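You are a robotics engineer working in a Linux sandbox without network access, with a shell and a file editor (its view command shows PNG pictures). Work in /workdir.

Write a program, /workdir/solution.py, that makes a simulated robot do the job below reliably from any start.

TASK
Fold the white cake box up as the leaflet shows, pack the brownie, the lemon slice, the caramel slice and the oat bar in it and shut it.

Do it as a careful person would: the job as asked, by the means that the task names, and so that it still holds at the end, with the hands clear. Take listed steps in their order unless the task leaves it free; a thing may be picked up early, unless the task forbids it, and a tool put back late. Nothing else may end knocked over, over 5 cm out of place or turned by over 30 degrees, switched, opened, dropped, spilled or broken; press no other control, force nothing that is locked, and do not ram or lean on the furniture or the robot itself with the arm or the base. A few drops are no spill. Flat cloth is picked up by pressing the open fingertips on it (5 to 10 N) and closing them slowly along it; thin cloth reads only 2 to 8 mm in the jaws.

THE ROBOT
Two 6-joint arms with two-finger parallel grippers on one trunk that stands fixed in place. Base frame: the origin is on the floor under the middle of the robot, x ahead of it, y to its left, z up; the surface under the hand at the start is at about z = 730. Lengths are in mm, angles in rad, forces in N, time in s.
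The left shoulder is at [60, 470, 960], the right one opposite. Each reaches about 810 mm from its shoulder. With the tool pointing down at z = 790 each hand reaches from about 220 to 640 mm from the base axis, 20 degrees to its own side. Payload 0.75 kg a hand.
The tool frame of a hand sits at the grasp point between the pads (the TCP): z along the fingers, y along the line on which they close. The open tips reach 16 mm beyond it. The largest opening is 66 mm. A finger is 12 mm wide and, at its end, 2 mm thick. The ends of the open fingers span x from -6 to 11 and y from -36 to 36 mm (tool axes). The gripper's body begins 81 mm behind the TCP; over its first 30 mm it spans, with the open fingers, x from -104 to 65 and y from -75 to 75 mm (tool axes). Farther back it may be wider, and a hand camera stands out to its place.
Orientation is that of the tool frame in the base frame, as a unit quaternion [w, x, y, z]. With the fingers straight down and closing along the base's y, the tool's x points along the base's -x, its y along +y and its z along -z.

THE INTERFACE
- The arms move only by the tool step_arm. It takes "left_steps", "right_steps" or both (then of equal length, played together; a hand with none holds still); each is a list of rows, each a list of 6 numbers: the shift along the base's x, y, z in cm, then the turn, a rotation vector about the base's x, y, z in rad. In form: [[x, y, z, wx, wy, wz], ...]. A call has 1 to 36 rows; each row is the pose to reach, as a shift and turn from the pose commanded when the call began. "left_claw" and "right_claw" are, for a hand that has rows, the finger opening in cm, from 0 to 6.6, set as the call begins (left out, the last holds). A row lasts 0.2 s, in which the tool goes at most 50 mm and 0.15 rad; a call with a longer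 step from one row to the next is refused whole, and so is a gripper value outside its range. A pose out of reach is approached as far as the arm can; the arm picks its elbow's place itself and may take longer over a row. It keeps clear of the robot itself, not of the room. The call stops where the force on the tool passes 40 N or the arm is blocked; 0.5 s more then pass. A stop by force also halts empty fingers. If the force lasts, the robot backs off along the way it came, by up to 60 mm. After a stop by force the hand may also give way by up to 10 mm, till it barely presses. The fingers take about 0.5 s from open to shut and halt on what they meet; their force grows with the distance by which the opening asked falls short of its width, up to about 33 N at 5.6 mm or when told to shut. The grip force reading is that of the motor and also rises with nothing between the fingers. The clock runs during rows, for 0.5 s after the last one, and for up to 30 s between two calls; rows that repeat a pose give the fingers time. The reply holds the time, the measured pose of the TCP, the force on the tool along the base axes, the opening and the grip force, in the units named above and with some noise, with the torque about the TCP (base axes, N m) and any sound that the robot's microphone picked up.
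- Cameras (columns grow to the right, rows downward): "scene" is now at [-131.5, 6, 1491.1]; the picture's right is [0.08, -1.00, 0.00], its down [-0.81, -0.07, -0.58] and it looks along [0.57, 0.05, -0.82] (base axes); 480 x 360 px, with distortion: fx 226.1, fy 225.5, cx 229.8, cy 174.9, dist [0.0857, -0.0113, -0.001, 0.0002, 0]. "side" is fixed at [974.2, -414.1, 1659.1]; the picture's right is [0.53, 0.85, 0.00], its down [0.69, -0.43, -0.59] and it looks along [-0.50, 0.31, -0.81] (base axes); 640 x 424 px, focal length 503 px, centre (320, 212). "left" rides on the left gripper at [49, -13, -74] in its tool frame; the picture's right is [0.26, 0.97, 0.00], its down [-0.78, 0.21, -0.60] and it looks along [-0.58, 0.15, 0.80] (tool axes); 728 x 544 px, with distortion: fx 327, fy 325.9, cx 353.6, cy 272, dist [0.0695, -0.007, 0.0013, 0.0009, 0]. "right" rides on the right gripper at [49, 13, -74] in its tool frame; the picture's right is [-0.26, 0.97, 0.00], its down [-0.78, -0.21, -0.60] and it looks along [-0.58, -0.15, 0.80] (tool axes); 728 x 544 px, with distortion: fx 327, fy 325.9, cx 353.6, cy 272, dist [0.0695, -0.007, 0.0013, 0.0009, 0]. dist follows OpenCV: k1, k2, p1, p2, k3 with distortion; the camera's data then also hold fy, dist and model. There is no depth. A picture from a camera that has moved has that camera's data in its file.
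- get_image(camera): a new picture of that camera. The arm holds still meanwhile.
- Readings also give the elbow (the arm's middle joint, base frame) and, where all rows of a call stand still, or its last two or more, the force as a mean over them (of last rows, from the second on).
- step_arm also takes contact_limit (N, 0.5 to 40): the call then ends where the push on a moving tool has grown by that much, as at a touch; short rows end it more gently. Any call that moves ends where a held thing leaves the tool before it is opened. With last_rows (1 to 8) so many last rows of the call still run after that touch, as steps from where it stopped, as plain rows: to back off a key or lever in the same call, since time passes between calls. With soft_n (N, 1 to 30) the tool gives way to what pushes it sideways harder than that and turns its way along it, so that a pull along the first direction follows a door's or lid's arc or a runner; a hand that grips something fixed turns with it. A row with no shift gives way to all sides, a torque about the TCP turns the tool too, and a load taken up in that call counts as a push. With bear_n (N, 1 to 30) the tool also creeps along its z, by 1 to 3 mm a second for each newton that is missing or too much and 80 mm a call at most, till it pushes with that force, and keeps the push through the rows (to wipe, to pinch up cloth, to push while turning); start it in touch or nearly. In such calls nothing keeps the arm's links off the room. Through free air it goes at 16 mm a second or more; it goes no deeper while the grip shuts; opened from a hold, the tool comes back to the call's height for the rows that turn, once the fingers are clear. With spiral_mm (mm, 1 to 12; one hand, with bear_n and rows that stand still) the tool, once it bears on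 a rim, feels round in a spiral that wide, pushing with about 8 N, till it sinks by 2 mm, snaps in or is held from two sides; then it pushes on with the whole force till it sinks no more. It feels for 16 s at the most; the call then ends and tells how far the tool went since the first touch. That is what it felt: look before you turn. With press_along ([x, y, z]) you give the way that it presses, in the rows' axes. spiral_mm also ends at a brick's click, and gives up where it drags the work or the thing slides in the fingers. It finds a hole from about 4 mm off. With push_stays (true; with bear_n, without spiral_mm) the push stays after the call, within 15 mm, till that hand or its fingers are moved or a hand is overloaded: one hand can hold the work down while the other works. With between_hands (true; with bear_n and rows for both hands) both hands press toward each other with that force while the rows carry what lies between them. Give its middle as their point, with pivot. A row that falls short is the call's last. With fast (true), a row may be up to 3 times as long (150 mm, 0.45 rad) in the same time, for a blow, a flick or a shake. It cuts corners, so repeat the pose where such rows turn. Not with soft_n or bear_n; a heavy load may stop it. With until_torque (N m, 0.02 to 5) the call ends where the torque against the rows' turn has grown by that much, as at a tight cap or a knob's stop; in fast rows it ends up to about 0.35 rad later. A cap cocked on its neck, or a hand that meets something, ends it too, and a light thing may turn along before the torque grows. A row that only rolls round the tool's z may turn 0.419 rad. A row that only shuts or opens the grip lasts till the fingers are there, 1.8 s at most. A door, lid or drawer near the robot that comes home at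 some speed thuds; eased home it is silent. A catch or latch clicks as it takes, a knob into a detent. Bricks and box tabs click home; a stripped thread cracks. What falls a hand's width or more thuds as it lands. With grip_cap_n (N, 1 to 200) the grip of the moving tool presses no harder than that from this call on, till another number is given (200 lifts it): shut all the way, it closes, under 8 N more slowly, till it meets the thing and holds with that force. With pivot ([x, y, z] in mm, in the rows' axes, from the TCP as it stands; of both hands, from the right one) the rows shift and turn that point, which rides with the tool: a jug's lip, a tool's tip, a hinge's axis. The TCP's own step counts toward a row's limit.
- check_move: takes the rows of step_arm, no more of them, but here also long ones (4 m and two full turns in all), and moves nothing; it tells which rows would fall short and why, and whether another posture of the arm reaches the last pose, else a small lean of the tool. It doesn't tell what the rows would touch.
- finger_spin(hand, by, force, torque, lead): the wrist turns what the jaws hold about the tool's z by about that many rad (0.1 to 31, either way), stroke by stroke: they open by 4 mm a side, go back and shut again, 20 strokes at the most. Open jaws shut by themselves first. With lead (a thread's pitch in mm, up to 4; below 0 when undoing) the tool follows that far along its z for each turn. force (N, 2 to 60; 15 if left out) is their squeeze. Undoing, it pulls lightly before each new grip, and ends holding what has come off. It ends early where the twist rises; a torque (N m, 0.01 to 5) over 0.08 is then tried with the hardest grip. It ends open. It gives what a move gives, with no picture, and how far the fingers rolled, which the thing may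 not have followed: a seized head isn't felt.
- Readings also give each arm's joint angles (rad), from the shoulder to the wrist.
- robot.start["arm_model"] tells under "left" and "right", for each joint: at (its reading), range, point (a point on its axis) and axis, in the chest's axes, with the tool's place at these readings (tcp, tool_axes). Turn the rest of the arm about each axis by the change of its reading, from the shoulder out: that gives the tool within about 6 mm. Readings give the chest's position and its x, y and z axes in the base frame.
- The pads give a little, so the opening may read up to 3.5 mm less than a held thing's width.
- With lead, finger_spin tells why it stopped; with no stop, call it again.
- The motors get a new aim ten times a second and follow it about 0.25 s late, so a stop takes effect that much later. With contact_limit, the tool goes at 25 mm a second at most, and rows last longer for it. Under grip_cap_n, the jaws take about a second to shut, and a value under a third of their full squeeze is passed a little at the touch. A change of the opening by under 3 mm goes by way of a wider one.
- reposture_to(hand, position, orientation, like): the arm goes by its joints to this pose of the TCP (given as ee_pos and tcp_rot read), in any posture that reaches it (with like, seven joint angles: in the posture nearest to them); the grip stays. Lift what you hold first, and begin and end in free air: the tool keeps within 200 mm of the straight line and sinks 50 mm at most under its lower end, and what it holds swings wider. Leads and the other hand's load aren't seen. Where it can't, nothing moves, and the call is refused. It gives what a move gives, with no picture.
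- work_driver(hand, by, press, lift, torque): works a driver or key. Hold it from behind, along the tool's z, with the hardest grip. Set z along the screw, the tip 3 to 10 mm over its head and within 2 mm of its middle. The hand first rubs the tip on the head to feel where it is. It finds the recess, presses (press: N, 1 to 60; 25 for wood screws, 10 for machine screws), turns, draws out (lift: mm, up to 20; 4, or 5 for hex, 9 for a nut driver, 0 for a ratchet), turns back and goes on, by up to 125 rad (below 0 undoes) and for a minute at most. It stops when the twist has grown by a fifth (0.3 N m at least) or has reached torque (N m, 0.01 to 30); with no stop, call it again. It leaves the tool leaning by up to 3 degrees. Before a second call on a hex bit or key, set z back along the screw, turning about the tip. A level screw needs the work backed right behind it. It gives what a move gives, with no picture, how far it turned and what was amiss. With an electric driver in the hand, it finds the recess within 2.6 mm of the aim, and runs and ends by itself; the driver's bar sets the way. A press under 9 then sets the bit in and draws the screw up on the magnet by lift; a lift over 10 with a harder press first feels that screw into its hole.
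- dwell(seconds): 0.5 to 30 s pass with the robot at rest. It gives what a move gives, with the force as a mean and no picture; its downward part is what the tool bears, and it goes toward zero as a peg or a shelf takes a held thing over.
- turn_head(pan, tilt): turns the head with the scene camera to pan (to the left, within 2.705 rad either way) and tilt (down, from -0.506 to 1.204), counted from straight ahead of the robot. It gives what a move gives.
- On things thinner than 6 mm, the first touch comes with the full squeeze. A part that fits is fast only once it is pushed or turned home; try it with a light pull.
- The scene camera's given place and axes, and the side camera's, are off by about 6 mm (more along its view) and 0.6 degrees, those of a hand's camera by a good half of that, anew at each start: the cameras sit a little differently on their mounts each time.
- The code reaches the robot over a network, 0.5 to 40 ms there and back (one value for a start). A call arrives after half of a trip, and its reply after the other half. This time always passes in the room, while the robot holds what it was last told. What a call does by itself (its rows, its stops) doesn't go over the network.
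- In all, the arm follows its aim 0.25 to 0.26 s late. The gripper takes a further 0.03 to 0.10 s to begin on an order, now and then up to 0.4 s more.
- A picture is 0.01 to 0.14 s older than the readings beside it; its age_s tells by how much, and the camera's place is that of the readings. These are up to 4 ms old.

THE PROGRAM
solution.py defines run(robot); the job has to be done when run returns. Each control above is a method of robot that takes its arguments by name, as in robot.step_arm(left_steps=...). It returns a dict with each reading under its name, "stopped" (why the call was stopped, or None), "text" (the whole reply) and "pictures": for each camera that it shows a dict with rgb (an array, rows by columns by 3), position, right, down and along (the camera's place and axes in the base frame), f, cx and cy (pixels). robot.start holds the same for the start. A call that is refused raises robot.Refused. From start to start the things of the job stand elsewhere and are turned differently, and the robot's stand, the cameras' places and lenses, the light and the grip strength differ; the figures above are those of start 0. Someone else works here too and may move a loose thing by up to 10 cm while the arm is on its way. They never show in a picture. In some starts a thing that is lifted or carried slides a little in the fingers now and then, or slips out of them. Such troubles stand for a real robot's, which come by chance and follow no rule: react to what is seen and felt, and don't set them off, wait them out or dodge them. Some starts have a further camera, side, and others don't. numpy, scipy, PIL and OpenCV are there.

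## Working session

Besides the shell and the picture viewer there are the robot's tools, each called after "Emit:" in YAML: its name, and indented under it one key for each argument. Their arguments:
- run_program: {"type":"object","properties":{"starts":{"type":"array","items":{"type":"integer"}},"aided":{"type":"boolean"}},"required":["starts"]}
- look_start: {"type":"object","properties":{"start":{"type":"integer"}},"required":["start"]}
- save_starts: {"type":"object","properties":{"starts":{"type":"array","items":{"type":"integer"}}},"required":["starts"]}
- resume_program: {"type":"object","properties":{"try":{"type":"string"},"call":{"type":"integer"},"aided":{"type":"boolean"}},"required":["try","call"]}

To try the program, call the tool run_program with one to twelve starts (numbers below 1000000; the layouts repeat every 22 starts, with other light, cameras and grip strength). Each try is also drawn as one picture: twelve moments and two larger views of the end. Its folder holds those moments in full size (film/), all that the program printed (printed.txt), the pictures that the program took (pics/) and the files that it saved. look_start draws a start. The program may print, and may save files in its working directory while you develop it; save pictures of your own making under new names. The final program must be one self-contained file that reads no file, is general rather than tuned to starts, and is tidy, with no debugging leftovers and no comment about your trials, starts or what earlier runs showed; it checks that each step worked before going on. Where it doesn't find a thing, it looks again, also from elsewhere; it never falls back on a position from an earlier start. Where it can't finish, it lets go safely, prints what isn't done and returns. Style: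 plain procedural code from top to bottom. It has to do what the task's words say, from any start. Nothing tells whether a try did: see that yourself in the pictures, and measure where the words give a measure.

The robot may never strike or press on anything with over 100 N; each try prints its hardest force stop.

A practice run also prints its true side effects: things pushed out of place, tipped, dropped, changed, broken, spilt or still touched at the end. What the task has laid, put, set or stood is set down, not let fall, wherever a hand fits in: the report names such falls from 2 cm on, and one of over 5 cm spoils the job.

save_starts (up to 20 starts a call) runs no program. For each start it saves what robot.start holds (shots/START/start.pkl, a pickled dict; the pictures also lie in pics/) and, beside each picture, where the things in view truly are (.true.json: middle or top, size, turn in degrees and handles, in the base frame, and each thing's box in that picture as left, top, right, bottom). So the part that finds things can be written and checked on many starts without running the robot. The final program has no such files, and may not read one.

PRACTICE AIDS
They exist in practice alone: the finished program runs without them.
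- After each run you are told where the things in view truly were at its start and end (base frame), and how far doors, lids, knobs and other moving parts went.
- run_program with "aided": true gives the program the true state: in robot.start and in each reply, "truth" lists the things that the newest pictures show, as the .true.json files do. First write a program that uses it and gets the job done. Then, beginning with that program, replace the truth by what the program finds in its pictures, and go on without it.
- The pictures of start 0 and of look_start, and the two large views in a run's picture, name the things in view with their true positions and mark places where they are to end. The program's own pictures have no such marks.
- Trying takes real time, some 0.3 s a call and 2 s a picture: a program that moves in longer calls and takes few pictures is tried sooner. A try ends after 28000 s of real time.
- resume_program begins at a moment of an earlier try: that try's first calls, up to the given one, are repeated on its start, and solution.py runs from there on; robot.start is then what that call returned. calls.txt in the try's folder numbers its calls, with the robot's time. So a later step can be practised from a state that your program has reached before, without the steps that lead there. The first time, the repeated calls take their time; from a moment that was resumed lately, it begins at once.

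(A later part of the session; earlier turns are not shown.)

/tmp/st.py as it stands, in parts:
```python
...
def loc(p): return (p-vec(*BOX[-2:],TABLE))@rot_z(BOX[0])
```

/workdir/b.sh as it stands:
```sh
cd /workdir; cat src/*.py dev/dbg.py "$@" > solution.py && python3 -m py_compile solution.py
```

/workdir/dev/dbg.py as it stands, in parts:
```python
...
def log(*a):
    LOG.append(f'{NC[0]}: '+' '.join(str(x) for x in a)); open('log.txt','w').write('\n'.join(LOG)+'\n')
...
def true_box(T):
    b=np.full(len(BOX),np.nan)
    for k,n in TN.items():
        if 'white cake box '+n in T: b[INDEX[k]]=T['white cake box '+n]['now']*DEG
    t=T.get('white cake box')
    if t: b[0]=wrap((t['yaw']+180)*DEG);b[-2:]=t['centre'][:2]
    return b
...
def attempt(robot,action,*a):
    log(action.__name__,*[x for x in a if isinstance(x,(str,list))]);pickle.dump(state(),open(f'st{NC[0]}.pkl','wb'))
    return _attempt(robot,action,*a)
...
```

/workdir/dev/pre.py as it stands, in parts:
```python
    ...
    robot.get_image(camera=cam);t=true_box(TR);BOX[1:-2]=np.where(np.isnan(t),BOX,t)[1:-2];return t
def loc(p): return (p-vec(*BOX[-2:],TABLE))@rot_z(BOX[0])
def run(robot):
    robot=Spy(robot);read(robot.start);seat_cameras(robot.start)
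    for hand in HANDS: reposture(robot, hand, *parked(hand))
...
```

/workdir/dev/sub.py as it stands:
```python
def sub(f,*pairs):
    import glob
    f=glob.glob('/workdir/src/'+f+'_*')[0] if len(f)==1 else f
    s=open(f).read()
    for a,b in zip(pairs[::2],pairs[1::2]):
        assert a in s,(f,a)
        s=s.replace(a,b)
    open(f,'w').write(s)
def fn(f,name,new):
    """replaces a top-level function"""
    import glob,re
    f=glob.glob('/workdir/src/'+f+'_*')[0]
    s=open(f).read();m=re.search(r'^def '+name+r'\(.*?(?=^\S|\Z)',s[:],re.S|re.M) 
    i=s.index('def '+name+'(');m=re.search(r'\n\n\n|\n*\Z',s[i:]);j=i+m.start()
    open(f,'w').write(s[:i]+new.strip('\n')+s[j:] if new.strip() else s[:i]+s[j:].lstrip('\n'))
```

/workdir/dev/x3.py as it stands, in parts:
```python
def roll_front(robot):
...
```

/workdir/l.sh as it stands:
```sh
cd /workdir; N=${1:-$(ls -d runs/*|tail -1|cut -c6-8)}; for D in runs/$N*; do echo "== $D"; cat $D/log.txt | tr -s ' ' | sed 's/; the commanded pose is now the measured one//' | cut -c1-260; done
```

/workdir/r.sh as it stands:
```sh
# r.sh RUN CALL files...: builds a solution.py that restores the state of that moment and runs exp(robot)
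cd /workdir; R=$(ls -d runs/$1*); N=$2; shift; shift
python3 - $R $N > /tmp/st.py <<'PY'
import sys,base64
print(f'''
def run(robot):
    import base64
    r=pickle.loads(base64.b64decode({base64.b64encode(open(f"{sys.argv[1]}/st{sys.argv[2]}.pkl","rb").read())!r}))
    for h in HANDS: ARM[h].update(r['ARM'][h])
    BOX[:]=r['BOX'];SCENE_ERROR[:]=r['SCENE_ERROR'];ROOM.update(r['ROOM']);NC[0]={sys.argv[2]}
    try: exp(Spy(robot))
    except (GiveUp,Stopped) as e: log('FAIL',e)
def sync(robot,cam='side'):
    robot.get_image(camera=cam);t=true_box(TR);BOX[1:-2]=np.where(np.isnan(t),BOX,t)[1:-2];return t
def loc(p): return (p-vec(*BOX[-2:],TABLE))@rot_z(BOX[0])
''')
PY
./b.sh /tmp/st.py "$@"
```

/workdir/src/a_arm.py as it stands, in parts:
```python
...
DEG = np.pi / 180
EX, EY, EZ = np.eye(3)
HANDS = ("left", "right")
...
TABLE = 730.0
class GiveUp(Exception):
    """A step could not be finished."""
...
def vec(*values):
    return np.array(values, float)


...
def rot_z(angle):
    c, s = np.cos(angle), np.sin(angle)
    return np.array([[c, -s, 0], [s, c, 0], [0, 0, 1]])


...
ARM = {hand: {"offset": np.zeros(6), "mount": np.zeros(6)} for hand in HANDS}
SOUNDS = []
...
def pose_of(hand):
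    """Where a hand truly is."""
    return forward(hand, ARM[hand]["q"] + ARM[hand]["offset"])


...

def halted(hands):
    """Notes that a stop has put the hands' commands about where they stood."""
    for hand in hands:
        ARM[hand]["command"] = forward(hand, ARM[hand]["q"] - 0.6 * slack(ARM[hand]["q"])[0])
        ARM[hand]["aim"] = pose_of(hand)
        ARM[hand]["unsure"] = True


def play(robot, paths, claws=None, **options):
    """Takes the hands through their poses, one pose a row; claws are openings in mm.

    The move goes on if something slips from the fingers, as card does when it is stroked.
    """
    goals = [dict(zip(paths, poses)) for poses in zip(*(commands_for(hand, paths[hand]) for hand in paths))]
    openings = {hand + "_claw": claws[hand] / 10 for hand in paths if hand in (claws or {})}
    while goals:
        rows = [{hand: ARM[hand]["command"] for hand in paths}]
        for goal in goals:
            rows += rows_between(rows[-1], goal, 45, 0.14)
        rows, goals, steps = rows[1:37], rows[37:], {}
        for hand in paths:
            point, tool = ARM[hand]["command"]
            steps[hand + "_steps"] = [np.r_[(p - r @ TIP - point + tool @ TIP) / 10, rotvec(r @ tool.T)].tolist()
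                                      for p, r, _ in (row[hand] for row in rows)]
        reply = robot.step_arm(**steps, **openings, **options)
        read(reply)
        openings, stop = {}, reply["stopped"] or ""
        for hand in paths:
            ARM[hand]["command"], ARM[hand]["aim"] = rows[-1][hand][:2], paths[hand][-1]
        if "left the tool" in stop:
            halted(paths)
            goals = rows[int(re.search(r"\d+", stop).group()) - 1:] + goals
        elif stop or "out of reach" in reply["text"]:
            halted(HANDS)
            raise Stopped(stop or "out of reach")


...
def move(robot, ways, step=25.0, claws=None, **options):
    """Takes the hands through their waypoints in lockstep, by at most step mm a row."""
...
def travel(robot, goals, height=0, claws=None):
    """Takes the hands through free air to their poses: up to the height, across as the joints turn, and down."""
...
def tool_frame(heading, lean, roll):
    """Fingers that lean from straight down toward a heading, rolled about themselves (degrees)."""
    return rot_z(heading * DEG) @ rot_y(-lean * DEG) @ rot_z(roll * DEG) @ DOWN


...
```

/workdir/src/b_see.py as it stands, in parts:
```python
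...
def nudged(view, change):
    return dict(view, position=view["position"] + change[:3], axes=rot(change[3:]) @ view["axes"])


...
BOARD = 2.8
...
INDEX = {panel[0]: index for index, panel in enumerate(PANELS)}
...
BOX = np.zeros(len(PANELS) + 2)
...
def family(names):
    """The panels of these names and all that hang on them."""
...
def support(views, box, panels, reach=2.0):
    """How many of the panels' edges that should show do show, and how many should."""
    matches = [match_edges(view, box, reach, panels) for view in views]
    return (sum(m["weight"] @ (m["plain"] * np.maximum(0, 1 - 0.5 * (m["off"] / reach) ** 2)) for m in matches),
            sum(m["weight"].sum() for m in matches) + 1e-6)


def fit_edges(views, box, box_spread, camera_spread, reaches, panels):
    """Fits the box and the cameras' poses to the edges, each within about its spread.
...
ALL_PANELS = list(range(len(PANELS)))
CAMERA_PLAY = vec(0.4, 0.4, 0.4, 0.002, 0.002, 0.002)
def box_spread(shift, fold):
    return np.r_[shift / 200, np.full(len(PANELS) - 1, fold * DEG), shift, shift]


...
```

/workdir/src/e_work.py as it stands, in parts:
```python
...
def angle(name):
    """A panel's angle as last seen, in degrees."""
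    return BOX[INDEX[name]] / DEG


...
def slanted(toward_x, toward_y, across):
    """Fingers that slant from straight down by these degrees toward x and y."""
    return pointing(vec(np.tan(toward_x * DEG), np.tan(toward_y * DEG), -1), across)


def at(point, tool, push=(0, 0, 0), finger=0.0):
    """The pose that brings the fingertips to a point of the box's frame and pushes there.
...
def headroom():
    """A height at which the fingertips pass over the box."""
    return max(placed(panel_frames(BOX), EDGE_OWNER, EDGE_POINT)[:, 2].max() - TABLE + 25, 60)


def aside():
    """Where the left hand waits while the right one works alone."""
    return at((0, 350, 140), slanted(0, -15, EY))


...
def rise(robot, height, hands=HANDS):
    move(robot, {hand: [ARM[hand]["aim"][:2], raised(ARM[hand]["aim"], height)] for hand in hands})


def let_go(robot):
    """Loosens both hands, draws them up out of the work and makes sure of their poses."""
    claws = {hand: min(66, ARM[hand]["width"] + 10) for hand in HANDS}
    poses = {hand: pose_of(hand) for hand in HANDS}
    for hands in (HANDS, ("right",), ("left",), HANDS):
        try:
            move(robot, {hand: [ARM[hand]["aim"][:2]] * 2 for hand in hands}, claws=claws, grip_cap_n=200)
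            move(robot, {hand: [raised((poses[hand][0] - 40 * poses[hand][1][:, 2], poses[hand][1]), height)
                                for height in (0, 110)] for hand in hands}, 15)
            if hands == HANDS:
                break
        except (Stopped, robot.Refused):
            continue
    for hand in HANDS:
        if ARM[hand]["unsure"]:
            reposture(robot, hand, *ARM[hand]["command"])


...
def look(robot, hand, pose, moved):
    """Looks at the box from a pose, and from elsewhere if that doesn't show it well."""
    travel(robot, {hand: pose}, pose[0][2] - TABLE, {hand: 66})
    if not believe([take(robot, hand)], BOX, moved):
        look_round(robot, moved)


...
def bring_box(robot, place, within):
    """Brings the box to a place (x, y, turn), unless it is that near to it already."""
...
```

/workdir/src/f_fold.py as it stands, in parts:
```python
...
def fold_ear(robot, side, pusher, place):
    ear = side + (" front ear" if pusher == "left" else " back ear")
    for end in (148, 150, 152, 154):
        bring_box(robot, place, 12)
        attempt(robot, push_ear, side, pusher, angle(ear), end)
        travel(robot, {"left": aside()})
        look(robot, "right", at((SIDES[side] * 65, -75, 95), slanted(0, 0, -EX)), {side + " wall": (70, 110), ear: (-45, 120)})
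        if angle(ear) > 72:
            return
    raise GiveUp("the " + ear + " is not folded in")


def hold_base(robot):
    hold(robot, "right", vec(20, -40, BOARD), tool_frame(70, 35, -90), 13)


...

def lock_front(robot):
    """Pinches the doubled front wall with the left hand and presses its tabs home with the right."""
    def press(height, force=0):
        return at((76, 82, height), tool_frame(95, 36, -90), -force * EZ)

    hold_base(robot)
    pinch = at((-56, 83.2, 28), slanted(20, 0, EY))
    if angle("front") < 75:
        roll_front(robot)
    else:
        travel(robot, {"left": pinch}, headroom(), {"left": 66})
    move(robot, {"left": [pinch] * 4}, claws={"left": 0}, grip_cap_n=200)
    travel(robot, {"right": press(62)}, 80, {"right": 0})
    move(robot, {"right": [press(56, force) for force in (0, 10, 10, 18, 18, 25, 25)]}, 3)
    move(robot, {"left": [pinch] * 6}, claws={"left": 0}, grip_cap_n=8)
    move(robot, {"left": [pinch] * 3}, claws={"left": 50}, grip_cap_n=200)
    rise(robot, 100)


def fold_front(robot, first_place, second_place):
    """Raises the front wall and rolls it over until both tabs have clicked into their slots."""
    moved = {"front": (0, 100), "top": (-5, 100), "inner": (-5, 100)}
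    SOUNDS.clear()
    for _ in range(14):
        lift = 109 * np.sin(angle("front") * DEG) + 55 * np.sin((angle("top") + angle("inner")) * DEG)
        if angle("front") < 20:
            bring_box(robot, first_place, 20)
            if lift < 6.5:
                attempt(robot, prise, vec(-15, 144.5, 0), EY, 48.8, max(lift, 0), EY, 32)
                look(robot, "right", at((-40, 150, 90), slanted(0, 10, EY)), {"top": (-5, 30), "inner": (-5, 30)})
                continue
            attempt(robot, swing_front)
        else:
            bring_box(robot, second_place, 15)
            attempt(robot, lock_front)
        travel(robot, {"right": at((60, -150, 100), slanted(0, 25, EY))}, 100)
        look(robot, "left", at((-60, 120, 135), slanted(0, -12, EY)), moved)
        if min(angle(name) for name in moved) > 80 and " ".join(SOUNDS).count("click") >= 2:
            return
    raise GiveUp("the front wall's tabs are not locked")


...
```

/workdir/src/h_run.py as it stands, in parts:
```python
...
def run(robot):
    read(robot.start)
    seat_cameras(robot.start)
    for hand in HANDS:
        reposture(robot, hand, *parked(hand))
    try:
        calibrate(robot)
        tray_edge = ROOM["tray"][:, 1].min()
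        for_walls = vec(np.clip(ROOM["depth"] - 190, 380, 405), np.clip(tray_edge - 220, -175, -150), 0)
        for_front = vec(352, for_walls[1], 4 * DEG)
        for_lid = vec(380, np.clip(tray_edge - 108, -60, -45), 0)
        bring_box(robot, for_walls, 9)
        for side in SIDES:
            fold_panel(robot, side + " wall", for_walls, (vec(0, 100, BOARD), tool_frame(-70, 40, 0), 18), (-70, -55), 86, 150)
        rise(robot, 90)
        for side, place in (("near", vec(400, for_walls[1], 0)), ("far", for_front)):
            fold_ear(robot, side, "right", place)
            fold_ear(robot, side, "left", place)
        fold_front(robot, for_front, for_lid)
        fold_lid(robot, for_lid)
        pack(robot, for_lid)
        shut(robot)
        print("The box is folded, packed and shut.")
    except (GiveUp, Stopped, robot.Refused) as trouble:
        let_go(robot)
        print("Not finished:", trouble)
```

```bash
cd /workdir && ./l.sh
```

```text
== runs/083_start123
206: lk
208: F39 I16 x380 y-49 r:w0
210: F39 T1 I16 x381 y-48 r:w0
212: F39 T1 I16 x381 y-47 l:w46
214: F90 T46 I36 x381 y-47 l:w46
216: F91 T69 I34 x381 y-47 l:w46
218: F91 T80 I35 x381 y-47 l:w47
220: F89 T94 I35 x381 y-47 l:w46
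222: F89 T97 I36 x381 y-47 l:w47
222: [-53.3 65.6 15.8] [-2.6 8.6 8.3] [ 21.2 -37.4 2.9] [-5.1 -5.6 19.2]
223: STOP stopped in row 1 (left hand): the held thing left the tool
224: F90 T97 I47 x381 y-48 l:w39
226: F89 T97 I48 x381 y-47 l:w37
226: [-52.7 70.1 12.2] [-2.4 8.3 2.5] [ 21.7 -37.2 3.7] [-0.7 0.4 0.2]
228: F89 T97 I58 x381 y-49 l:w28
228: [-54. 72.8 12.1] [-2.1 7.4 1.7] [ 21.8 -37.2 3.9] [0.7 0.4 1.3]
230: F89 T96 I64 x380 y-48 l:w24
230: [-54.7 74.9 12.1] [-2.6 6.3 2.3] [ 21.7 -37. 3.9] [-0.4 0.1 1.3]
232: F89 T96 I64 x380 y-48 l:w24
232: [-55. 75.3 13.2] [-2.2 5.9 2.5] [ 21.7 -36.9 3.9] [-0.9 0. 2.9]
234: F89 T95 I65 x380 y-48 l:w24
236: F89 T94 I66 x379 y-45 l:w23
236: [-55.9 78.5 12.7] [ 1.1 -4.3 3.2] [ 21.3 -36.3 4.2] [ 0.1 -0.1 -0.2]
238: F89 T93 I68 x379 y-45 r:w0
240: F89 T92 I70 x379 y-45 r:w0
240: [-56. 79.1 12.7] [ 0.4 -4.6 3.9] [75.1 74.2 33.4] [1.7 0. 1.6]
242: F89 T91 I70 x379 y-45 l:w23
242: [-55.8 79.5 12.7] [ 1.3 -6.2 5.4] [73.9 73.5 31.8] [1. 0.6 1.7]
244: F88 T90 I64 x378 y-40 l:w30
246: F88 T91 I64 x378 y-40 r:w0
```

```bash
cd /workdir && cat > dev/x5.py <<'EOF'
def fine(robot,fing=-1):
    t={t['name']:t for t in robot.r.get_image(camera='side')['truth']};NC[0]+=1
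    b=true_box(t);F,T,I=b[1:4];p,R=pose_of('left');tip=loc(p+fing*R[:,1]*ARM['left']['width']/2)
    h=vec(86.6,1.4)+51.2*vec(np.cos(F),np.sin(F))+6.7*vec(np.cos(F+T),np.sin(F+T));s=F+T+I;d=tip[1:]-h
    log(f'F{F/DEG:.1f} T{T/DEG:.1f} I{I/DEG:.1f} tip',tip[1:],'r %.1f off %.1f'%(d@vec(np.cos(s),np.sin(s)),d@vec(np.sin(s),-np.cos(s))),'f',ARM['left']['force'][1:],'w',ARM['left']['width'],'g',ARM['left']['grip'])
def exp(robot):
    def pose(y, z, slant, sideways=0, opening=66, force=0):
        return at((-56, y, z), slanted(sideways, -slant, EY), -force * EZ, opening / 2)
    hold_base(robot)
    start = angle("front") * DEG
    y, z = 97 + 58 * np.cos(start), max(58 * np.sin(start) - 9, 3)
    overhang = max(52 * np.cos(start + (angle("top") + angle("inner")) * DEG), 0)
    travel(robot, {"left": pose(y + overhang, z + 30, 47)}, headroom(), {"left": 66})
    move(robot, {"left": [pose(y, z, 47), pose(y - 18, z, 47)] + [
        pose(88 + 48 * np.cos(fold), 48 * np.sin(fold), 45) for fold in np.linspace(np.arctan2(z, y - 106), np.pi / 2, 10)]}, 8)
    move(robot, {"left": [pose(88, 48, slant) for slant in (50, 55, 60, 65, 70)]})
    move(robot, {"left": [pose(88, 48, 70, 0, 19)] * 2}, claws={"left": 19})
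    for a in [(88,48,55,0,19,0)]+list(np.linspace((88,48,45,0,19,0),(88,44,25,15,19,3),6))+list(np.linspace((88,44,25,15,19,3),(88,38,3,20,19,6),6))[1:]:
        move(robot, {"left": [pose(*a)]}, 3);fine(robot)
EOF
./r.sh 079 219 dev/x5.py
```

```text
(no output)
```

Emit:
resume_program:
  try: "079_start123"
  call: 219
  aided: true

```text
start 123: the program ran to its end; ended at 605 s after 30 calls; force stops 0; side effects: bake box is still touched; bake box front is still touched; bake box inner is still touched; picture: runs/084_start123/film.png
truly, at the start (base frame, mm): white cake box middle [426.0, -54.0, 731.0], turned -171.0 degrees; brownie middle [276.0, 260.0, 746.0], turned -93.0 degrees; white cake box inside top [426.0, -56.0, 733.0], turned -171.0 degrees; lemon slice middle [348.0, 259.0, 744.0], turned -98.0 degrees; caramel slice middle [420.0, 253.0, 745.0], turned -100.0 degrees; oat bar middle [491.0, 239.0, 745.0], turned -94.0 degrees; small steel tray middle [383.0, 252.0, 735.0], turned -96.0 degrees; chimney biscuit middle [468.0, 478.0, 766.0], turned -90.0 degrees; white cake box right front ear middle [282.0, 36.0, 731.0], turned to -0.0 degrees (shut 90.0, open 0.0); white cake box right side middle [300.0, -75.0, 731.0], turned to 0.0 degrees (shut 90.0, open 0.0); forked tree biscuit middle [516.0, 478.0, 776.0], turned -90.0 degrees; white cake box inner wall middle [398.0, 113.0, 731.0], turned to -0.0 degrees (shut 90.0, open 0.0); white cake box front wall middle [407.0, 57.0, 731.0], turned to -0.0 degrees (shut 90.0, open 0.0); forked tree biscuit middle [564.0, 478.0, 776.0], turned -90.0 degrees; white cake box wall top middle [402.0, 85.0, 731.0], turned to -0.0 degrees (shut 90.0, open 0.0); white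 cake box right back ear middle [319.0, -185.0, 731.0], turned to 0.0 degrees (shut 90.0, open 0.0)
truly, at the end (base frame, mm): white cake box middle [380.0, -49.0, 731.0], turned -180.0 degrees; brownie middle [276.0, 260.0, 746.0], turned -93.0 degrees; white cake box inside top [380.0, -51.0, 733.0], turned -180.0 degrees; lemon slice middle [348.0, 259.0, 744.0], turned -98.0 degrees; caramel slice middle [420.0, 253.0, 745.0], turned -100.0 degrees; oat bar middle [491.0, 239.0, 745.0], turned -94.0 degrees; white cake box right front ear middle [306.0, 34.0, 758.0], turned to 89.9 degrees (shut 90.0, open 0.0); white cake box wall top middle [380.0, 36.0, 786.0], turned to 9.4 degrees (shut 90.0, open 0.0); white cake box inner wall middle [380.0, 21.0, 769.0], turned to 132.7 degrees (shut 90.0, open 0.0); white cake box front wall middle [380.0, 37.0, 757.0], turned to 90.4 degrees (shut 90.0, open 0.0); white cake box left back ear middle [455.0, -134.0, 758.0], turned to 85.3 degrees (shut 90.0, open 0.0); white cake box back wall middle [381.0, -161.0, 732.0], turned to 0.3 degrees (shut 90.0, open 0.0); white cake box left side middle [483.0, -49.0, 757.0], turned to 87.0 degrees (shut 90.0, open 0.0); white cake box right side middle [277.0, -50.0, 757.0], turned to 87.1 degrees (shut 90.0, open 0.0); white cake box right back ear middle [306.0, -135.0, 758.0], turned to 86.0 degrees (shut 90.0, open 0.0); white cake box left front ear middle [453.0, 34.0, 759.0], turned to 89.9 degrees (shut 90.0, open 0.0)
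truly, parts that move: white cake box right front ear turns from 90 (shut) to 0 (open) degrees: -0 at the start, -0 to 90.1 on the way, 89.9 at the end; white cake box right side turns from 90 (shut) to 0 (open) degrees: 0 at the start, 0 to 88 on the way, 87.1 at the end; white cake box inner wall turns from 90 (shut) to 0 (open) degrees: -0 at the start, -0 to 132.7 on the way, 132.7 at the end; white cake box front wall turns from 90 (shut) to 0 (open) degrees: -0 at the start, -0 to 90.5 on the way, 90.4 at the end; white cake box wall top turns from 90 (shut) to 0 (open) degrees: -0 at the start, -0 to 12.3 on the way, 9.4 at the end; white cake box right back ear turns from 90 (shut) to 0 (open) degrees: 0 at the start, 0 to 86 on the way, 86 at the end; white cake box left back ear turns from 90 (shut) to 0 (open) degrees: 85.3 at the start, 85.3 to 85.3 on the way, 85.3 at the end; white cake box back wall turns from 90 (shut) to 0 (open) degrees: -0 at the start, -0 to 0.3 on the way, 0.3 at the end
```

```bash
cd /workdir && ./l.sh
```

```text
== runs/084_start123
227: F90.4 T2.5 I50.2 tip [78.6 66. ] r 9.8 off 1.0 f [ 3.2 -2.1] w 19.5 g 0.4
229: F90.5 T5.9 I58.1 tip [76.3 64.8] r 10.6 off 1.1 f [ 6.7 -0.8] w 19.5 g 0.0
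231: F90.5 T7.0 I61.7 tip [75.7 64.1] r 10.7 off 1.2 f [6.1 0.6] w 19.5 g 0.1
233: F90.5 T9.0 I68.4 tip [74.3 62.9] r 11.3 off 1.3 f [7.5 2.7] w 19.5 g 0.0
235: F90.5 T12.2 I82.5 tip [72. 59.7] r 12.6 off 1.7 f [6.8 9.1] w 19.9 g 1.3
237: F90.5 T12.3 I91.5 tip [70.5 57.7] r 14.1 off 2.1 f [4.6 8.5] w 20.2 g 1.3
239: F90.5 T12.0 I93.3 tip [70.1 57.5] r 14.5 off 2.4 f [7.3 8.2] w 19.8 g 1.2
241: F87.8 T8.3 I101.4 tip [62.2 53.9] r 26.0 off 2.6 f [1.7 4.7] w 34.1 g 0.7
243: F88.6 T7.7 I125.3 tip [69.8 47.7] r 20.6 off 2.9 f [5.8 5.7] w 19.7 g 1.9
245: F89.4 T7.9 I128.6 tip [69.1 44.8] r 22.3 off 2.3 f [5.4 7.8] w 19.6 g 2.6
247: F90.0 T8.5 I131.8 tip [68.1 42. ] r 24.5 off 2.4 f [5.7 8.5] w 19.7 g 2.6
249: F90.4 T9.4 I132.7 tip [67.4 40.1] r 26.0 off 2.4 f [4.7 9.3] w 19.9 g 3.5
```

```bash
cd /workdir && cat > /tmp/e.py <<'EOF'
import sys;sys.path.insert(0,'dev')
from sub import *
sub('a','''def halted(hands):
    """Notes that a stop has put the hands' commands about where they stood."""
    for hand in hands:''','''def halted():
    """Notes that a stop has put both hands' commands about where they stood."""
    for hand in HANDS:''','halted(HANDS)','halted()','''            halted(paths)
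            goals = rows[int(re.search(r"\\d+", stop).group()) - 1:] + goals
''','''            goals = [{hand: goal.get(hand, ARM[hand]["command"]) for hand in HANDS}
                     for goal in rows[int(re.search(r"\\d+", stop).group()) - 1:] + goals]
            halted()
''','''    while goals:
        rows = [{hand: ARM[hand]["command"] for hand in paths}]''','''    aims = {hand: paths[hand][-1] if hand in paths else ARM[hand]["aim"] for hand in HANDS}
    while goals:
        hands = list(goals[0])
        rows = [{hand: ARM[hand]["command"] for hand in hands}]''','''        for hand in paths:
            point, tool = ARM[hand]["command"]''','''        for hand in hands:
            point, tool = ARM[hand]["command"]''','''        for hand in paths:
            ARM[hand]["command"], ARM[hand]["aim"] = rows[-1][hand][:2], paths[hand][-1]''','''        for hand in hands:
            ARM[hand]["command"], ARM[hand]["aim"] = rows[-1][hand][:2], aims[hand]''')
sub('f','''    move(robot, {"left": [pose(88, 48, 70, 0, 19)] * 2}, claws={"left": 19})
    move(robot, {"left": [pose(88, 48, 45, 0, 19)]})
    move(robot, {"left": [pose(88, 44, 25, 15, 19, 3), pose(88, 38, 3, 20, 19, 6)]}, 3)
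    move(robot, {"left": [pose(88, 16, 3, 20, 19, 6)]}, 3)
''','''    move(robot, {"left": [pose(88, 48, 70, 0, 34)] * 2}, claws={"left": 34})
    move(robot, {"left": [pose(88, 47, 45, 0, 34), pose(88, 38, 25, 15, 34), pose(88, 28, 3, 20, 34)]}, 3)
    move(robot, {"left": [pose(88, 28, 3, 20, 20)], }, 10, {"left": 20})
    move(robot, {"left": [pose(88, 15, 3, 20, 20, 6)]}, 3)
''')
fn('f','lock_front','''
def lock_front(robot):
    """Pinches the doubled front wall with the left hand and presses its tabs home with the right."""
    def press(height, force=0):
        return at((84, 82, height), tool_frame(120, 10, 0), -force * EZ)

    pinch = at((-56, 83.2, 15), slanted(20, 0, EY), -4 * EZ)
    hold_base(robot)
    roll_front(robot)
    move(robot, {"left": [pinch] * 5}, claws={"left": 0}, grip_cap_n=200)
    travel(robot, {"right": press(66)}, 80, {"right": 14})
    move(robot, {"right": [press(56, force) for force in (0, 10, 10, 18, 18)]}, 3)
    move(robot, {"left": [pinch] * 5}, claws={"left": 0}, grip_cap_n=5)
    for force in (22, 26, 30, 34):
        move(robot, {"right": [press(55, force)] * 3})
        st()
    move(robot, {"left": [pinch] * 3}, claws={"left": 66}, grip_cap_n=200)
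    rise(robot, 100, ["left"])
    rise(robot, 100, ["right"])
''')
EOF
python3 /tmp/e.py; cat > dev/x4.py <<'EOF'
def st(): log('      ',loc(pose_of('left')[0]),ARM['left']['force'],loc(pose_of('right')[0]),ARM['right']['force'])
def exp(robot):
    WATCH[0]='F T I x y'
    attempt(robot,lock_front)
EOF
./r.sh 079 212 dev/x4.py
```

```text
(no output)
```

Emit:
resume_program:
  try: "079_start123"
  call: 212
  aided: true

```text
start 123: the program ran to its end; ended at 603 s after 40 calls; force stops 0; side effects: none; picture: runs/085_start123/film.png
truly, at the start (base frame, mm): white cake box middle [426.0, -54.0, 731.0], turned -171.0 degrees; brownie middle [276.0, 260.0, 746.0], turned -93.0 degrees; white cake box inside top [426.0, -56.0, 733.0], turned -171.0 degrees; lemon slice middle [348.0, 259.0, 744.0], turned -98.0 degrees; caramel slice middle [420.0, 253.0, 745.0], turned -100.0 degrees; oat bar middle [491.0, 239.0, 745.0], turned -94.0 degrees; small steel tray middle [383.0, 252.0, 735.0], turned -96.0 degrees; chimney biscuit middle [468.0, 478.0, 766.0], turned -90.0 degrees; white cake box right front ear middle [282.0, 36.0, 731.0], turned to -0.0 degrees (shut 90.0, open 0.0); white cake box right side middle [300.0, -75.0, 731.0], turned to 0.0 degrees (shut 90.0, open 0.0); forked tree biscuit middle [516.0, 478.0, 776.0], turned -90.0 degrees; white cake box inner wall middle [398.0, 113.0, 731.0], turned to -0.0 degrees (shut 90.0, open 0.0); white cake box front wall middle [407.0, 57.0, 731.0], turned to -0.0 degrees (shut 90.0, open 0.0); forked tree biscuit middle [564.0, 478.0, 776.0], turned -90.0 degrees; white cake box wall top middle [402.0, 85.0, 731.0], turned to -0.0 degrees (shut 90.0, open 0.0); white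 cake box right back ear middle [319.0, -185.0, 731.0], turned to 0.0 degrees (shut 90.0, open 0.0)
truly, at the end (base frame, mm): white cake box middle [361.0, -161.0, 732.0], turned -173.0 degrees; brownie middle [276.0, 260.0, 746.0], turned -93.0 degrees; white cake box inside top [361.0, -163.0, 733.0], turned -173.0 degrees; lemon slice middle [348.0, 259.0, 744.0], turned -98.0 degrees; caramel slice middle [420.0, 253.0, 745.0], turned -100.0 degrees; oat bar middle [491.0, 239.0, 745.0], turned -94.0 degrees; white cake box wall top middle [351.0, -78.0, 783.0], turned to 79.3 degrees (shut 90.0, open 0.0); white cake box left front ear middle [423.0, -69.0, 758.0], turned to 89.6 degrees (shut 90.0, open 0.0); white cake box right front ear middle [279.0, -87.0, 758.0], turned to 89.6 degrees (shut 90.0, open 0.0); white cake box inner wall middle [351.0, -82.0, 759.0], turned to 99.7 degrees (shut 90.0, open 0.0); white cake box front wall middle [350.0, -75.0, 757.0], turned to 89.5 degrees (shut 90.0, open 0.0); white cake box left side middle [462.0, -149.0, 757.0], turned to 88.8 degrees (shut 90.0, open 0.0); white cake box right side middle [260.0, -173.0, 757.0], turned to 88.8 degrees (shut 90.0, open 0.0); white cake box right back ear middle [298.0, -254.0, 758.0], turned to 86.0 degrees (shut 90.0, open 0.0); white cake box left back ear middle [444.0, -237.0, 758.0], turned to 85.3 degrees (shut 90.0, open 0.0); white cake box back wall middle [374.0, -272.0, 731.0], turned to -0.0 degrees (shut 90.0, open 0.0)
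truly, parts that move: white cake box right front ear turns from 90 (shut) to 0 (open) degrees: -0 at the start, -0 to 90.1 on the way, 89.6 at the end; white cake box right side turns from 90 (shut) to 0 (open) degrees: 0 at the start, 0 to 88.8 on the way, 88.8 at the end; white cake box inner wall turns from 90 (shut) to 0 (open) degrees: -0 at the start, -0 to 129.3 on the way, 99.7 at the end; white cake box front wall turns from 90 (shut) to 0 (open) degrees: -0 at the start, -0.4 to 90.6 on the way, 89.5 at the end; white cake box wall top turns from 90 (shut) to 0 (open) degrees: -0 at the start, -0.4 to 79.4 on the way, 79.3 at the end; white cake box right back ear turns from 90 (shut) to 0 (open) degrees: 0 at the start, 0 to 86.1 on the way, 86 at the end; white cake box left front ear turns from 90 (shut) to 0 (open) degrees: 84.4 at the start, 84.4 to 90 on the way, 89.6 at the end; white cake box left side turns from 90 (shut) to 0 (open) degrees: 87.7 at the start, 85.9 to 88.8 on the way, 88.8 at the end
```

```bash
cd /workdir && ./l.sh
```

```text
== runs/085_start123
212: lock_front
214: F24 T1 I46 x361 y-159 r:w0
216: F24 T1 I46 x362 y-158 r:w0
218: F24 T1 I46 x362 y-158 l:w66
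220: F86 T1 I46 x362 y-158 l:w66
222: F86 T1 I46 x362 y-158 l:w66
224: F90 T1 I46 x362 y-158 l:w33
226: F89 T9 I122 x362 y-159 l:w35
228: F90 T15 I129 x363 y-159 l:w23
230: F90 T24 I128 x363 y-159 l:w22
232: F91 T52 I124 x363 y-159 l:w10
234: F90 T60 I120 x362 y-159 r:w14
236: F90 T61 I119 x362 y-159 r:w14
238: F90 T64 I116 x362 y-159 l:w8
240: F90 T68 I112 x362 y-159 r:w14
240: [-51.5 82. 19.3] [0.1 3.8 8.4] [84. 82.5 55.7] [-3.3 -1.5 26.1]
242: F90 T72 I108 x362 y-159 r:w14
242: [-51.5 82.1 18.8] [0.5 3.6 8. ] [83.9 82.3 55.3] [-4.9 -3.6 28.2]
244: F90 T74 I106 x362 y-159 r:w14
244: [-51.7 82.1 18.4] [-0.1 3.4 8.7] [84. 82.5 55.1] [-3.6 -1.3 32. ]
246: F90 T76 I104 x362 y-159 r:w14
246: [-51.7 82.1 18.1] [1.2 2.7 7.8] [83.9 82.2 54.9] [-0.9 0.8 36.4]
247: heard: click, click
248: F90 T79 I100 x362 y-159 l:w66
250: F90 T79 I100 x362 y-159 l:w66
252: F90 T79 I100 x361 y-161 r:w14
```

```bash
cd /workdir && cat > /tmp/e.py <<'EOF'
import sys;sys.path.insert(0,'dev')
from sub import *
sub('f','''    move(robot, {"left": [pinch] * 5}, claws={"left": 0}, grip_cap_n=5)
    for force in (22, 26, 30, 34):
        move(robot, {"right": [press(55, force)] * 3})
        st()
''','''    for force in (22, 26, 30, 34):
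        move(robot, {"left": [pinch] * 5}, claws={"left": 0}, grip_cap_n=5)
        move(robot, {"right": [press(55, force)] * 10})
        move(robot, {"left": [pinch] * 3}, claws={"left": 14}, grip_cap_n=200)
        st()
        if clicks() >= 2:
            break
''','''def lock_front(''','''def clicks():
    return " ".join(SOUNDS).count("click")


def lock_front(''','20)], }, 10','20)]}, 10')
EOF
python3 /tmp/e.py; ./r.sh 079 212 dev/x4.py
```

```text
(no output)
```

Emit:
resume_program:
  try: "079_start123"
  call: 212
  aided: true

```text
start 123: the program ran to its end; ended at 618 s after 54 calls; force stops 1, the hardest at 41 N; side effects: bake box front is still touched; bake box inner is still touched; picture: runs/086_start123/film.png
truly, at the start (base frame, mm): white cake box middle [426.0, -54.0, 731.0], turned -171.0 degrees; brownie middle [276.0, 260.0, 746.0], turned -93.0 degrees; white cake box inside top [426.0, -56.0, 733.0], turned -171.0 degrees; lemon slice middle [348.0, 259.0, 744.0], turned -98.0 degrees; caramel slice middle [420.0, 253.0, 745.0], turned -100.0 degrees; oat bar middle [491.0, 239.0, 745.0], turned -94.0 degrees; small steel tray middle [383.0, 252.0, 735.0], turned -96.0 degrees; chimney biscuit middle [468.0, 478.0, 766.0], turned -90.0 degrees; white cake box right front ear middle [282.0, 36.0, 731.0], turned to -0.0 degrees (shut 90.0, open 0.0); white cake box right side middle [300.0, -75.0, 731.0], turned to 0.0 degrees (shut 90.0, open 0.0); forked tree biscuit middle [516.0, 478.0, 776.0], turned -90.0 degrees; white cake box inner wall middle [398.0, 113.0, 731.0], turned to -0.0 degrees (shut 90.0, open 0.0); white cake box front wall middle [407.0, 57.0, 731.0], turned to -0.0 degrees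 (shut 90.0, open 0.0); forked tree biscuit middle [564.0, 478.0, 776.0], turned -90.0 degrees; white cake box wall top middle [402.0, 85.0, 731.0], turned to -0.0 degrees (shut 90.0, open 0.0); white cake box right back ear middle [319.0, -185.0, 731.0], turned to 0.0 degrees (shut 90.0, open 0.0)
truly, at the end (base frame, mm): white cake box middle [343.0, -151.0, 805.0], turned -172.0 degrees; brownie middle [276.0, 260.0, 746.0], turned -93.0 degrees; white cake box inside top [344.0, -153.0, 807.0], turned -172.0 degrees; lemon slice middle [348.0, 259.0, 744.0], turned -98.0 degrees; caramel slice middle [420.0, 253.0, 745.0], turned -100.0 degrees; oat bar middle [491.0, 239.0, 745.0], turned -94.0 degrees; white cake box right front ear middle [272.0, -82.0, 862.0], turned to 89.5 degrees (shut 90.0, open 0.0); white cake box left front ear middle [413.0, -63.0, 828.0], turned to 89.5 degrees (shut 90.0, open 0.0); white cake box inner wall middle [345.0, -84.0, 848.0], turned to 102.7 degrees (shut 90.0, open 0.0); white cake box front wall middle [342.0, -69.0, 845.0], turned to 88.5 degrees (shut 90.0, open 0.0); white cake box wall top middle [349.0, -75.0, 871.0], turned to 56.4 degrees (shut 90.0, open 0.0); white cake box right side middle [251.0, -168.0, 854.0], turned to 88.3 degrees (shut 90.0, open 0.0); white cake box left side middle [448.0, -141.0, 806.0], turned to 88.3 degrees (shut 90.0, open 0.0); white cake box right back ear middle [286.0, -248.0, 833.0], turned to 85.9 degrees (shut 90.0, open 0.0); white cake box left back ear middle [428.0, -229.0, 798.0], turned to 85.3 degrees (shut 90.0, open 0.0); white cake box back wall middle [353.0, -261.0, 786.0], turned to 1.3 degrees (shut 90.0, open 0.0)
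truly, parts that move: white cake box right front ear turns from 90 (shut) to 0 (open) degrees: -0 at the start, -0 to 90 on the way, 89.5 at the end; white cake box right side turns from 90 (shut) to 0 (open) degrees: 0 at the start, 0 to 88.3 on the way, 88.3 at the end; white cake box inner wall turns from 90 (shut) to 0 (open) degrees: -0 at the start, -0 to 128.8 on the way, 102.7 at the end; white cake box front wall turns from 90 (shut) to 0 (open) degrees: -0 at the start, -0 to 90.6 on the way, 88.5 at the end; white cake box wall top turns from 90 (shut) to 0 (open) degrees: -0 at the start, -0 to 69.3 on the way, 56.4 at the end; white cake box right back ear turns from 90 (shut) to 0 (open) degrees: 0 at the start, 0 to 86 on the way, 85.9 at the end; white cake box left back ear turns from 90 (shut) to 0 (open) degrees: 85.3 at the start, 85.3 to 85.3 on the way, 85.3 at the end; white cake box back wall turns from 90 (shut) to 0 (open) degrees: 0 at the start, -0.1 to 1.3 on the way, 1.3 at the end
```

```bash
cd /workdir && ./l.sh | tail -n +10; cat dev/fake.py
```

```text
228: F90 T16 I129 x363 y-159 l:w22
230: F90 T25 I128 x363 y-159 l:w22
232: F91 T52 I124 x363 y-159 l:w10
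234: F90 T60 I120 x362 y-159 r:w14
236: F90 T61 I119 x362 y-159 r:w14
238: F90 T62 I118 x362 y-159 l:w8
240: F90 T64 I116 x362 y-159 r:w14
242: F90 T69 I108 x362 y-159 l:w15
242: [-55. 83.4 14.1] [ 1.8 -3.6 3.5] [83.9 82.4 55.6] [ 1. 2.4 26.8]
244: F90 T69 I108 x361 y-158 l:w11
246: F90 T69 I108 x361 y-158 r:w14
248: F90 T69 I108 x361 y-158 l:w14
248: [-57.1 84.8 11.2] [ 5.1 -9.7 -3.2] [83.8 82.3 55.5] [-4.5 -2.2 29.2]
250: F90 T69 I108 x360 y-157 l:w11
252: F90 T69 I108 x360 y-157 r:w14
254: F90 T69 I108 x360 y-157 l:w14
254: [-57.3 84.2 11.4] [0.1 0.1 2.8] [83.8 82.3 55.3] [ 4.2 5.8 36.4]
256: F90 T69 I108 x360 y-157 l:w11
258: F90 T69 I108 x360 y-157 r:w14
259: STOP stopped in row 1 (right hand): the force on the tool passed its limit at 41 N (the readings are from after the stop); the commanded pose is now the me
260: F90 T67 I107 x359 y-157 l:w14
262: F89 T59 I103 x358 y-154 l:w25 r:w24
264: F88 T57 I103 x343 y-151 l:w25 r:w24
import pickle,os,sys,numpy as np
sys.path.insert(0,'/workdir/dev');from lay import truth
G={};exec(compile(open('/workdir/solution.py').read(),'solution.py','exec'),G);globals().update({k:v for k,v in G.items() if k[0]!='_' and k!='print'})
from scipy.spatial import cKDTree
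def blk(*r): return np.stack(np.meshgrid(*[np.linspace(a,b,2+int((b-a)/22)) for a,b in r]),-1).reshape(-1,3)
BODY=np.vstack([blk((-20,20),(-75,75),(-111,-81)),blk((-104,0),(-25,25),(-135,-81)),blk((0,68),(-32,32),(-111,-66)),blk((-35,35),(-35,35),(-230,-111))])
OUT={};LAY=[0]
def note(kind,v):
    f=sys._getframe();n=[]
    while f: n+=[f.f_code.co_name]*(f.f_code.co_filename=='solution.py');f=f.f_back
    n=[x for x in n if x not in('play','move','attempt','f','travel','run')];k=(kind,'<'.join(n[:2]));OUT[k]=max(OUT.get(k,(-1e9,)),(round(float(v),2),LAY[0]))
class Fake:
    class Refused(Exception): pass
    def __init__(s,i): s.start=pickle.load(open(f'/workdir/shots/{i}/start.pkl','rb'));s.c={h:parked(h) for h in HANDS};s.w={h:66 for h in HANDS};s.n=0;s.rows=0
    def rep(s):
        s.n+=1;r=dict(s.start,stopped=None,text='')
        for h in HANDS:
            p,R=s.c[h];x,y,z,w=Rotation.from_matrix(R).as_quat();r[h+'_ee_pos']=p;r[h+'_tcp_rot']=[w,x,y,z];r[h+'_width']=s.w[h] or 45
        return r
    def chk(s,h):
        p,R=s.c[h];t=p+R@TIP;q=inverse(h,t,R);B=BODY@R.T+p
        if stretch(h,t,R)>572: note(h+' reach',stretch(h,t,R))
        if stretch(h,t,R)<200: note(h+' near',-stretch(h,t,R))
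        if q[4]<.2 or q[4]>2.15: note(h+' pitch',abs(q[4]-1.2))
        if abs(q[5])>2.85 or abs(q[3])>2.9: note(h+' roll',abs(q[5]))
        if B[:,2].min()<748: note(h+' low',730-B[:,2].min())
        if B[:,1].min()<-590: note(h+' wall',-B[:,1].min())
    def reposture_to(s,hand,position,orientation):
        w,x,y,z=orientation;s.c[hand]=np.array(position),Rotation.from_quat([x,y,z,w]).as_matrix();s.chk(hand);return s.rep()
    def step_arm(s,**k):
        c0=dict(s.c)
        for h in HANDS:
            if h+'_claw' in k: s.w[h]=k[h+'_claw']*10;assert 0<=k[h+'_claw']<=6.6
        for i in range(max(len(k.get(h+'_steps',[])) for h in HANDS)):
            s.rows+=1
            for h in HANDS:
                if h+'_steps' in k: r=k[h+'_steps'][i];p,R=c0[h];s.c[h]=p+np.array(r[:3])*10,rot(r[3:])@R;s.chk(h)
            a,b=[BODY@s.c[h][1].T+s.c[h][0] for h in HANDS];d=cKDTree(a).query(b)[0].min()
            if d<30: note('gap',-d)
        return s.rep()
    def dwell(s,**k): return s.rep()
os.makedirs('/tmp/fk',exist_ok=True);os.chdir('/tmp/fk')
def seta(**k):
    for n,v in k.items(): BOX[INDEX[n.replace('_',' ')]]=v*DEG
LAST=[''];DONE=set()
def attempt(robot,action,*a):
    action(robot,*a);LAST[0]=action.__name__
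    if LAST[0]=='move_cake': DONE.add(a[0])
    return True
def believe(views,guess,moved):
    a=LAST[0];LAST[0]=''
    for n in moved:
        v={'prise':5 if n in('top','inner') else 20,'sweep':62 if n=='flap' else 92,'push_ears':88,'swing_front':37 if n=='front' else 3,'lock_front':90,'raise_lid':25,'lower_lid':90}.get(a)
        if v: BOX[INDEX[n]]=v*DEG
    if a=='lock_front': SOUNDS.append('click click')
    return True
for i in [int(x) for x in sys.argv[1:]] or [17]:
    T=truth(i);LAY[0]=i;DONE.clear();BOX[:]=0;C={n:vec(*T[n]['centre'][:2],T[n]['yaw']*DEG) for n in CAKES}
    def calibrate(robot):
        BOX[0]=wrap((T['white cake box']['yaw']+180)*DEG);BOX[-2:]=T['white cake box']['centre'][:2];u=unit((C['oat bar']-C['brownie'])[:2]);n=vec(-u[1],u[0])
        ROOM.update(depth=600,tray=np.mean(list(C.values()),0)[:2]+np.array([a*150*u+b*62*n for a in(1,-1) for b in(1,-1)]))
    G.update(attempt=attempt,believe=believe,calibrate=calibrate,take=lambda r,c:r.rep(),find_box=lambda *a:None,find_cake=lambda v,n,*a:None if n in DONE else C[n],is_packed=lambda v,n:n in DONE)
    f=Fake(i);G['run'](f);print(i,'dry',f.n,f.rows,G['LOG'][-1])
for k,v in OUT.items(): print(*k,*v)
```

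```bash
cd /workdir && cat > /tmp/e.py <<'EOF'
import sys;sys.path.insert(0,'dev')
from sub import *
fn('f','clicks','')
fn('f','lock_front','''
def lock_front(robot):
    """Doubles the front wall over and pinches it with the left hand; the right presses its tabs into the slots."""
    def press(height, force=0):
        return at((84, 82, height), tool_frame(120, 10, 0), -force * EZ)

    pinch = at((-56, 83.2, 15), slanted(20, 0, EY), -5 * EZ)
    hold_base(robot)
    roll_front(robot)
    move(robot, {"left": [pinch] * 5}, claws={"left": 0}, grip_cap_n=200)
    travel(robot, {"right": press(66)}, 80, {"right": 14})
    move(robot, {"right": [press(56, force) for force in (0, 10, 10, 18, 18)]}, 3)
    move(robot, {"left": [pinch] * 5}, claws={"left": 0}, grip_cap_n=5)
    for force in range(22, 41, 3):
        move(robot, {"right": [press(55, force)] * 4})
        st()
        if force > 27 and ARM["right"]["force"][2] > 32 or ARM["right"]["force"][2] > 35:
            break
    move(robot, {"left": [pinch] * 8}, claws={"left": 66}, grip_cap_n=200)
    for hand in HANDS:
        rise(robot, 100, [hand])
''')
fn('f','fold_front','''
def fold_front(robot, place):
    """Raises the front wall and rolls it over until both tabs have clicked into their slots."""
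    moved = {"front": (0, 96), "top": (0, 96), "inner": (0, 130)}
    SOUNDS.clear()
    for _ in range(16):
        bring_box(robot, place, 20)
        if angle("front") + angle("top") + angle("inner") < 12:
            if attempt(robot, hold, "left", vec(-20, -40, BOARD), tool_frame(-70, 40, 0), 0) or True:
                pass
            attempt(robot, prise, "inner", -15)
            look(robot, "right", at((-40, 150, 90), slanted(0, 10, EY)), {"inner": (0, 40)})
            continue
        attempt(robot, crease_front if angle("front") < 12 or angle("inner") < 33 else lock_front)
        locked = " ".join(SOUNDS).count("click") >= 2
        travel(robot, {"right": at((60, -150, 100), slanted(0, 25, EY))}, 100)
        look(robot, "left", at((-60, 120, 135), slanted(0, -12, EY)), moved)
        if locked and angle("front") > 80:
            BOX[[INDEX[name] for name in moved]] = vec(90, 80, 100) * DEG
            return
    raise GiveUp("the front wall's tabs are not locked")
''')
sub('f','''            if attempt(robot, hold, "left", vec(-20, -40, BOARD), tool_frame(-70, 40, 0), 0) or True:
                pass
''','''            travel(robot, {"left": aside()})
''')
sub('e','claws = {hand: min(66, ARM[hand]["width"] + 10) for hand in HANDS}','claws = {hand: 66 for hand in HANDS if ARM[hand]["width"] > 1}')
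sub('h','fold_front(robot, for_front, for_lid)','fold_front(robot, for_front)')
fn('b','track','''
def seek_angles(views, box, moved):
    """The box with the moved panels at the angles that show best, sought from the base outward."""
    best = [(0, box)]
    for index, (name, (low, high)) in enumerate(moved.items()):
        panels = np.setdiff1d(family([name]), family(list(moved)[index + 1:]))
        trials = []
        for (score, guess), fold in itertools.product(best, np.arange(low, high + 1, 2) * DEG):
            trial = np.where(np.arange(len(box)) == INDEX[name], fold, guess)
            gain = np.dot(support(views, trial, panels, 4.0), (1, -0.35)) - 2 * abs(fold - box[INDEX[name]])
            trials.append((score + gain, trial))
        best = sorted(trials, key=lambda trial: -trial[0])[:8]
    return best[0][1]


def track(views, box, moved):
    """The box as the views show it; moved gives the least and greatest angle of the panels that were worked on."""
    still = np.setdiff1d(ALL_PANELS, family(moved))
    fits = []
    for reaches in ((5, 3), (24, 16, 10, 6, 3)):
        guess = fit_edges(views, box, box_spread(reaches[0] / 3, 2), CAMERA_PLAY * 0, reaches, still)[0]
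        guess = seek_angles(views, guess, moved)
        guess, doubt, changes = fit_edges(views, guess, box_spread(3, 3), CAMERA_PLAY, (7, 4, 3), ALL_PANELS)
        seen = [nudged(view, change) for view, change in zip(views, changes)]
        shown, due = support(seen, guess, ALL_PANELS)
        fits.append((shown - 0.35 * due, guess, doubt, seen))
        if shown > 0.8 * due:
            break
    return max(fits, key=lambda fit: fit[0])[1:]
''')
sub('dev/dbg.py','CHEAT=1','''def loc(p): return (p-vec(*BOX[-2:],TABLE))@rot_z(BOX[0])
def st(): log('      ',loc(pose_of('left')[0]),ARM['left']['force'],loc(pose_of('right')[0]),ARM['right']['force'])
CHEAT=1''')
EOF
python3 /tmp/e.py; ls dev/t?.py; cat dev/t7.py | head -30; grep -l moved dev/t*.py
```

```text
dev/t1.py
dev/t2.py
dev/t3.py
dev/t4.py
dev/t5.py
dev/t6.py
dev/t7.py
dev/tr.py
from lib import *
R=recs('runs/060_start113');restore(R[-1]);ims=[]
for r in R[-2:]:
    v=vw(r);ims.append(overlay(v,BOX));print(v['q'],r['ARM']['left']['q']-v['q'],fit_edges([v],BOX,BOX*0,CAMERA_PLAY*10,(12,7,4,3),ALL_PANELS)[2]/vec(1,1,1,DEG,DEG,DEG))
print(np.array([vw(r)['q'] for r in R[1:10]]))
```

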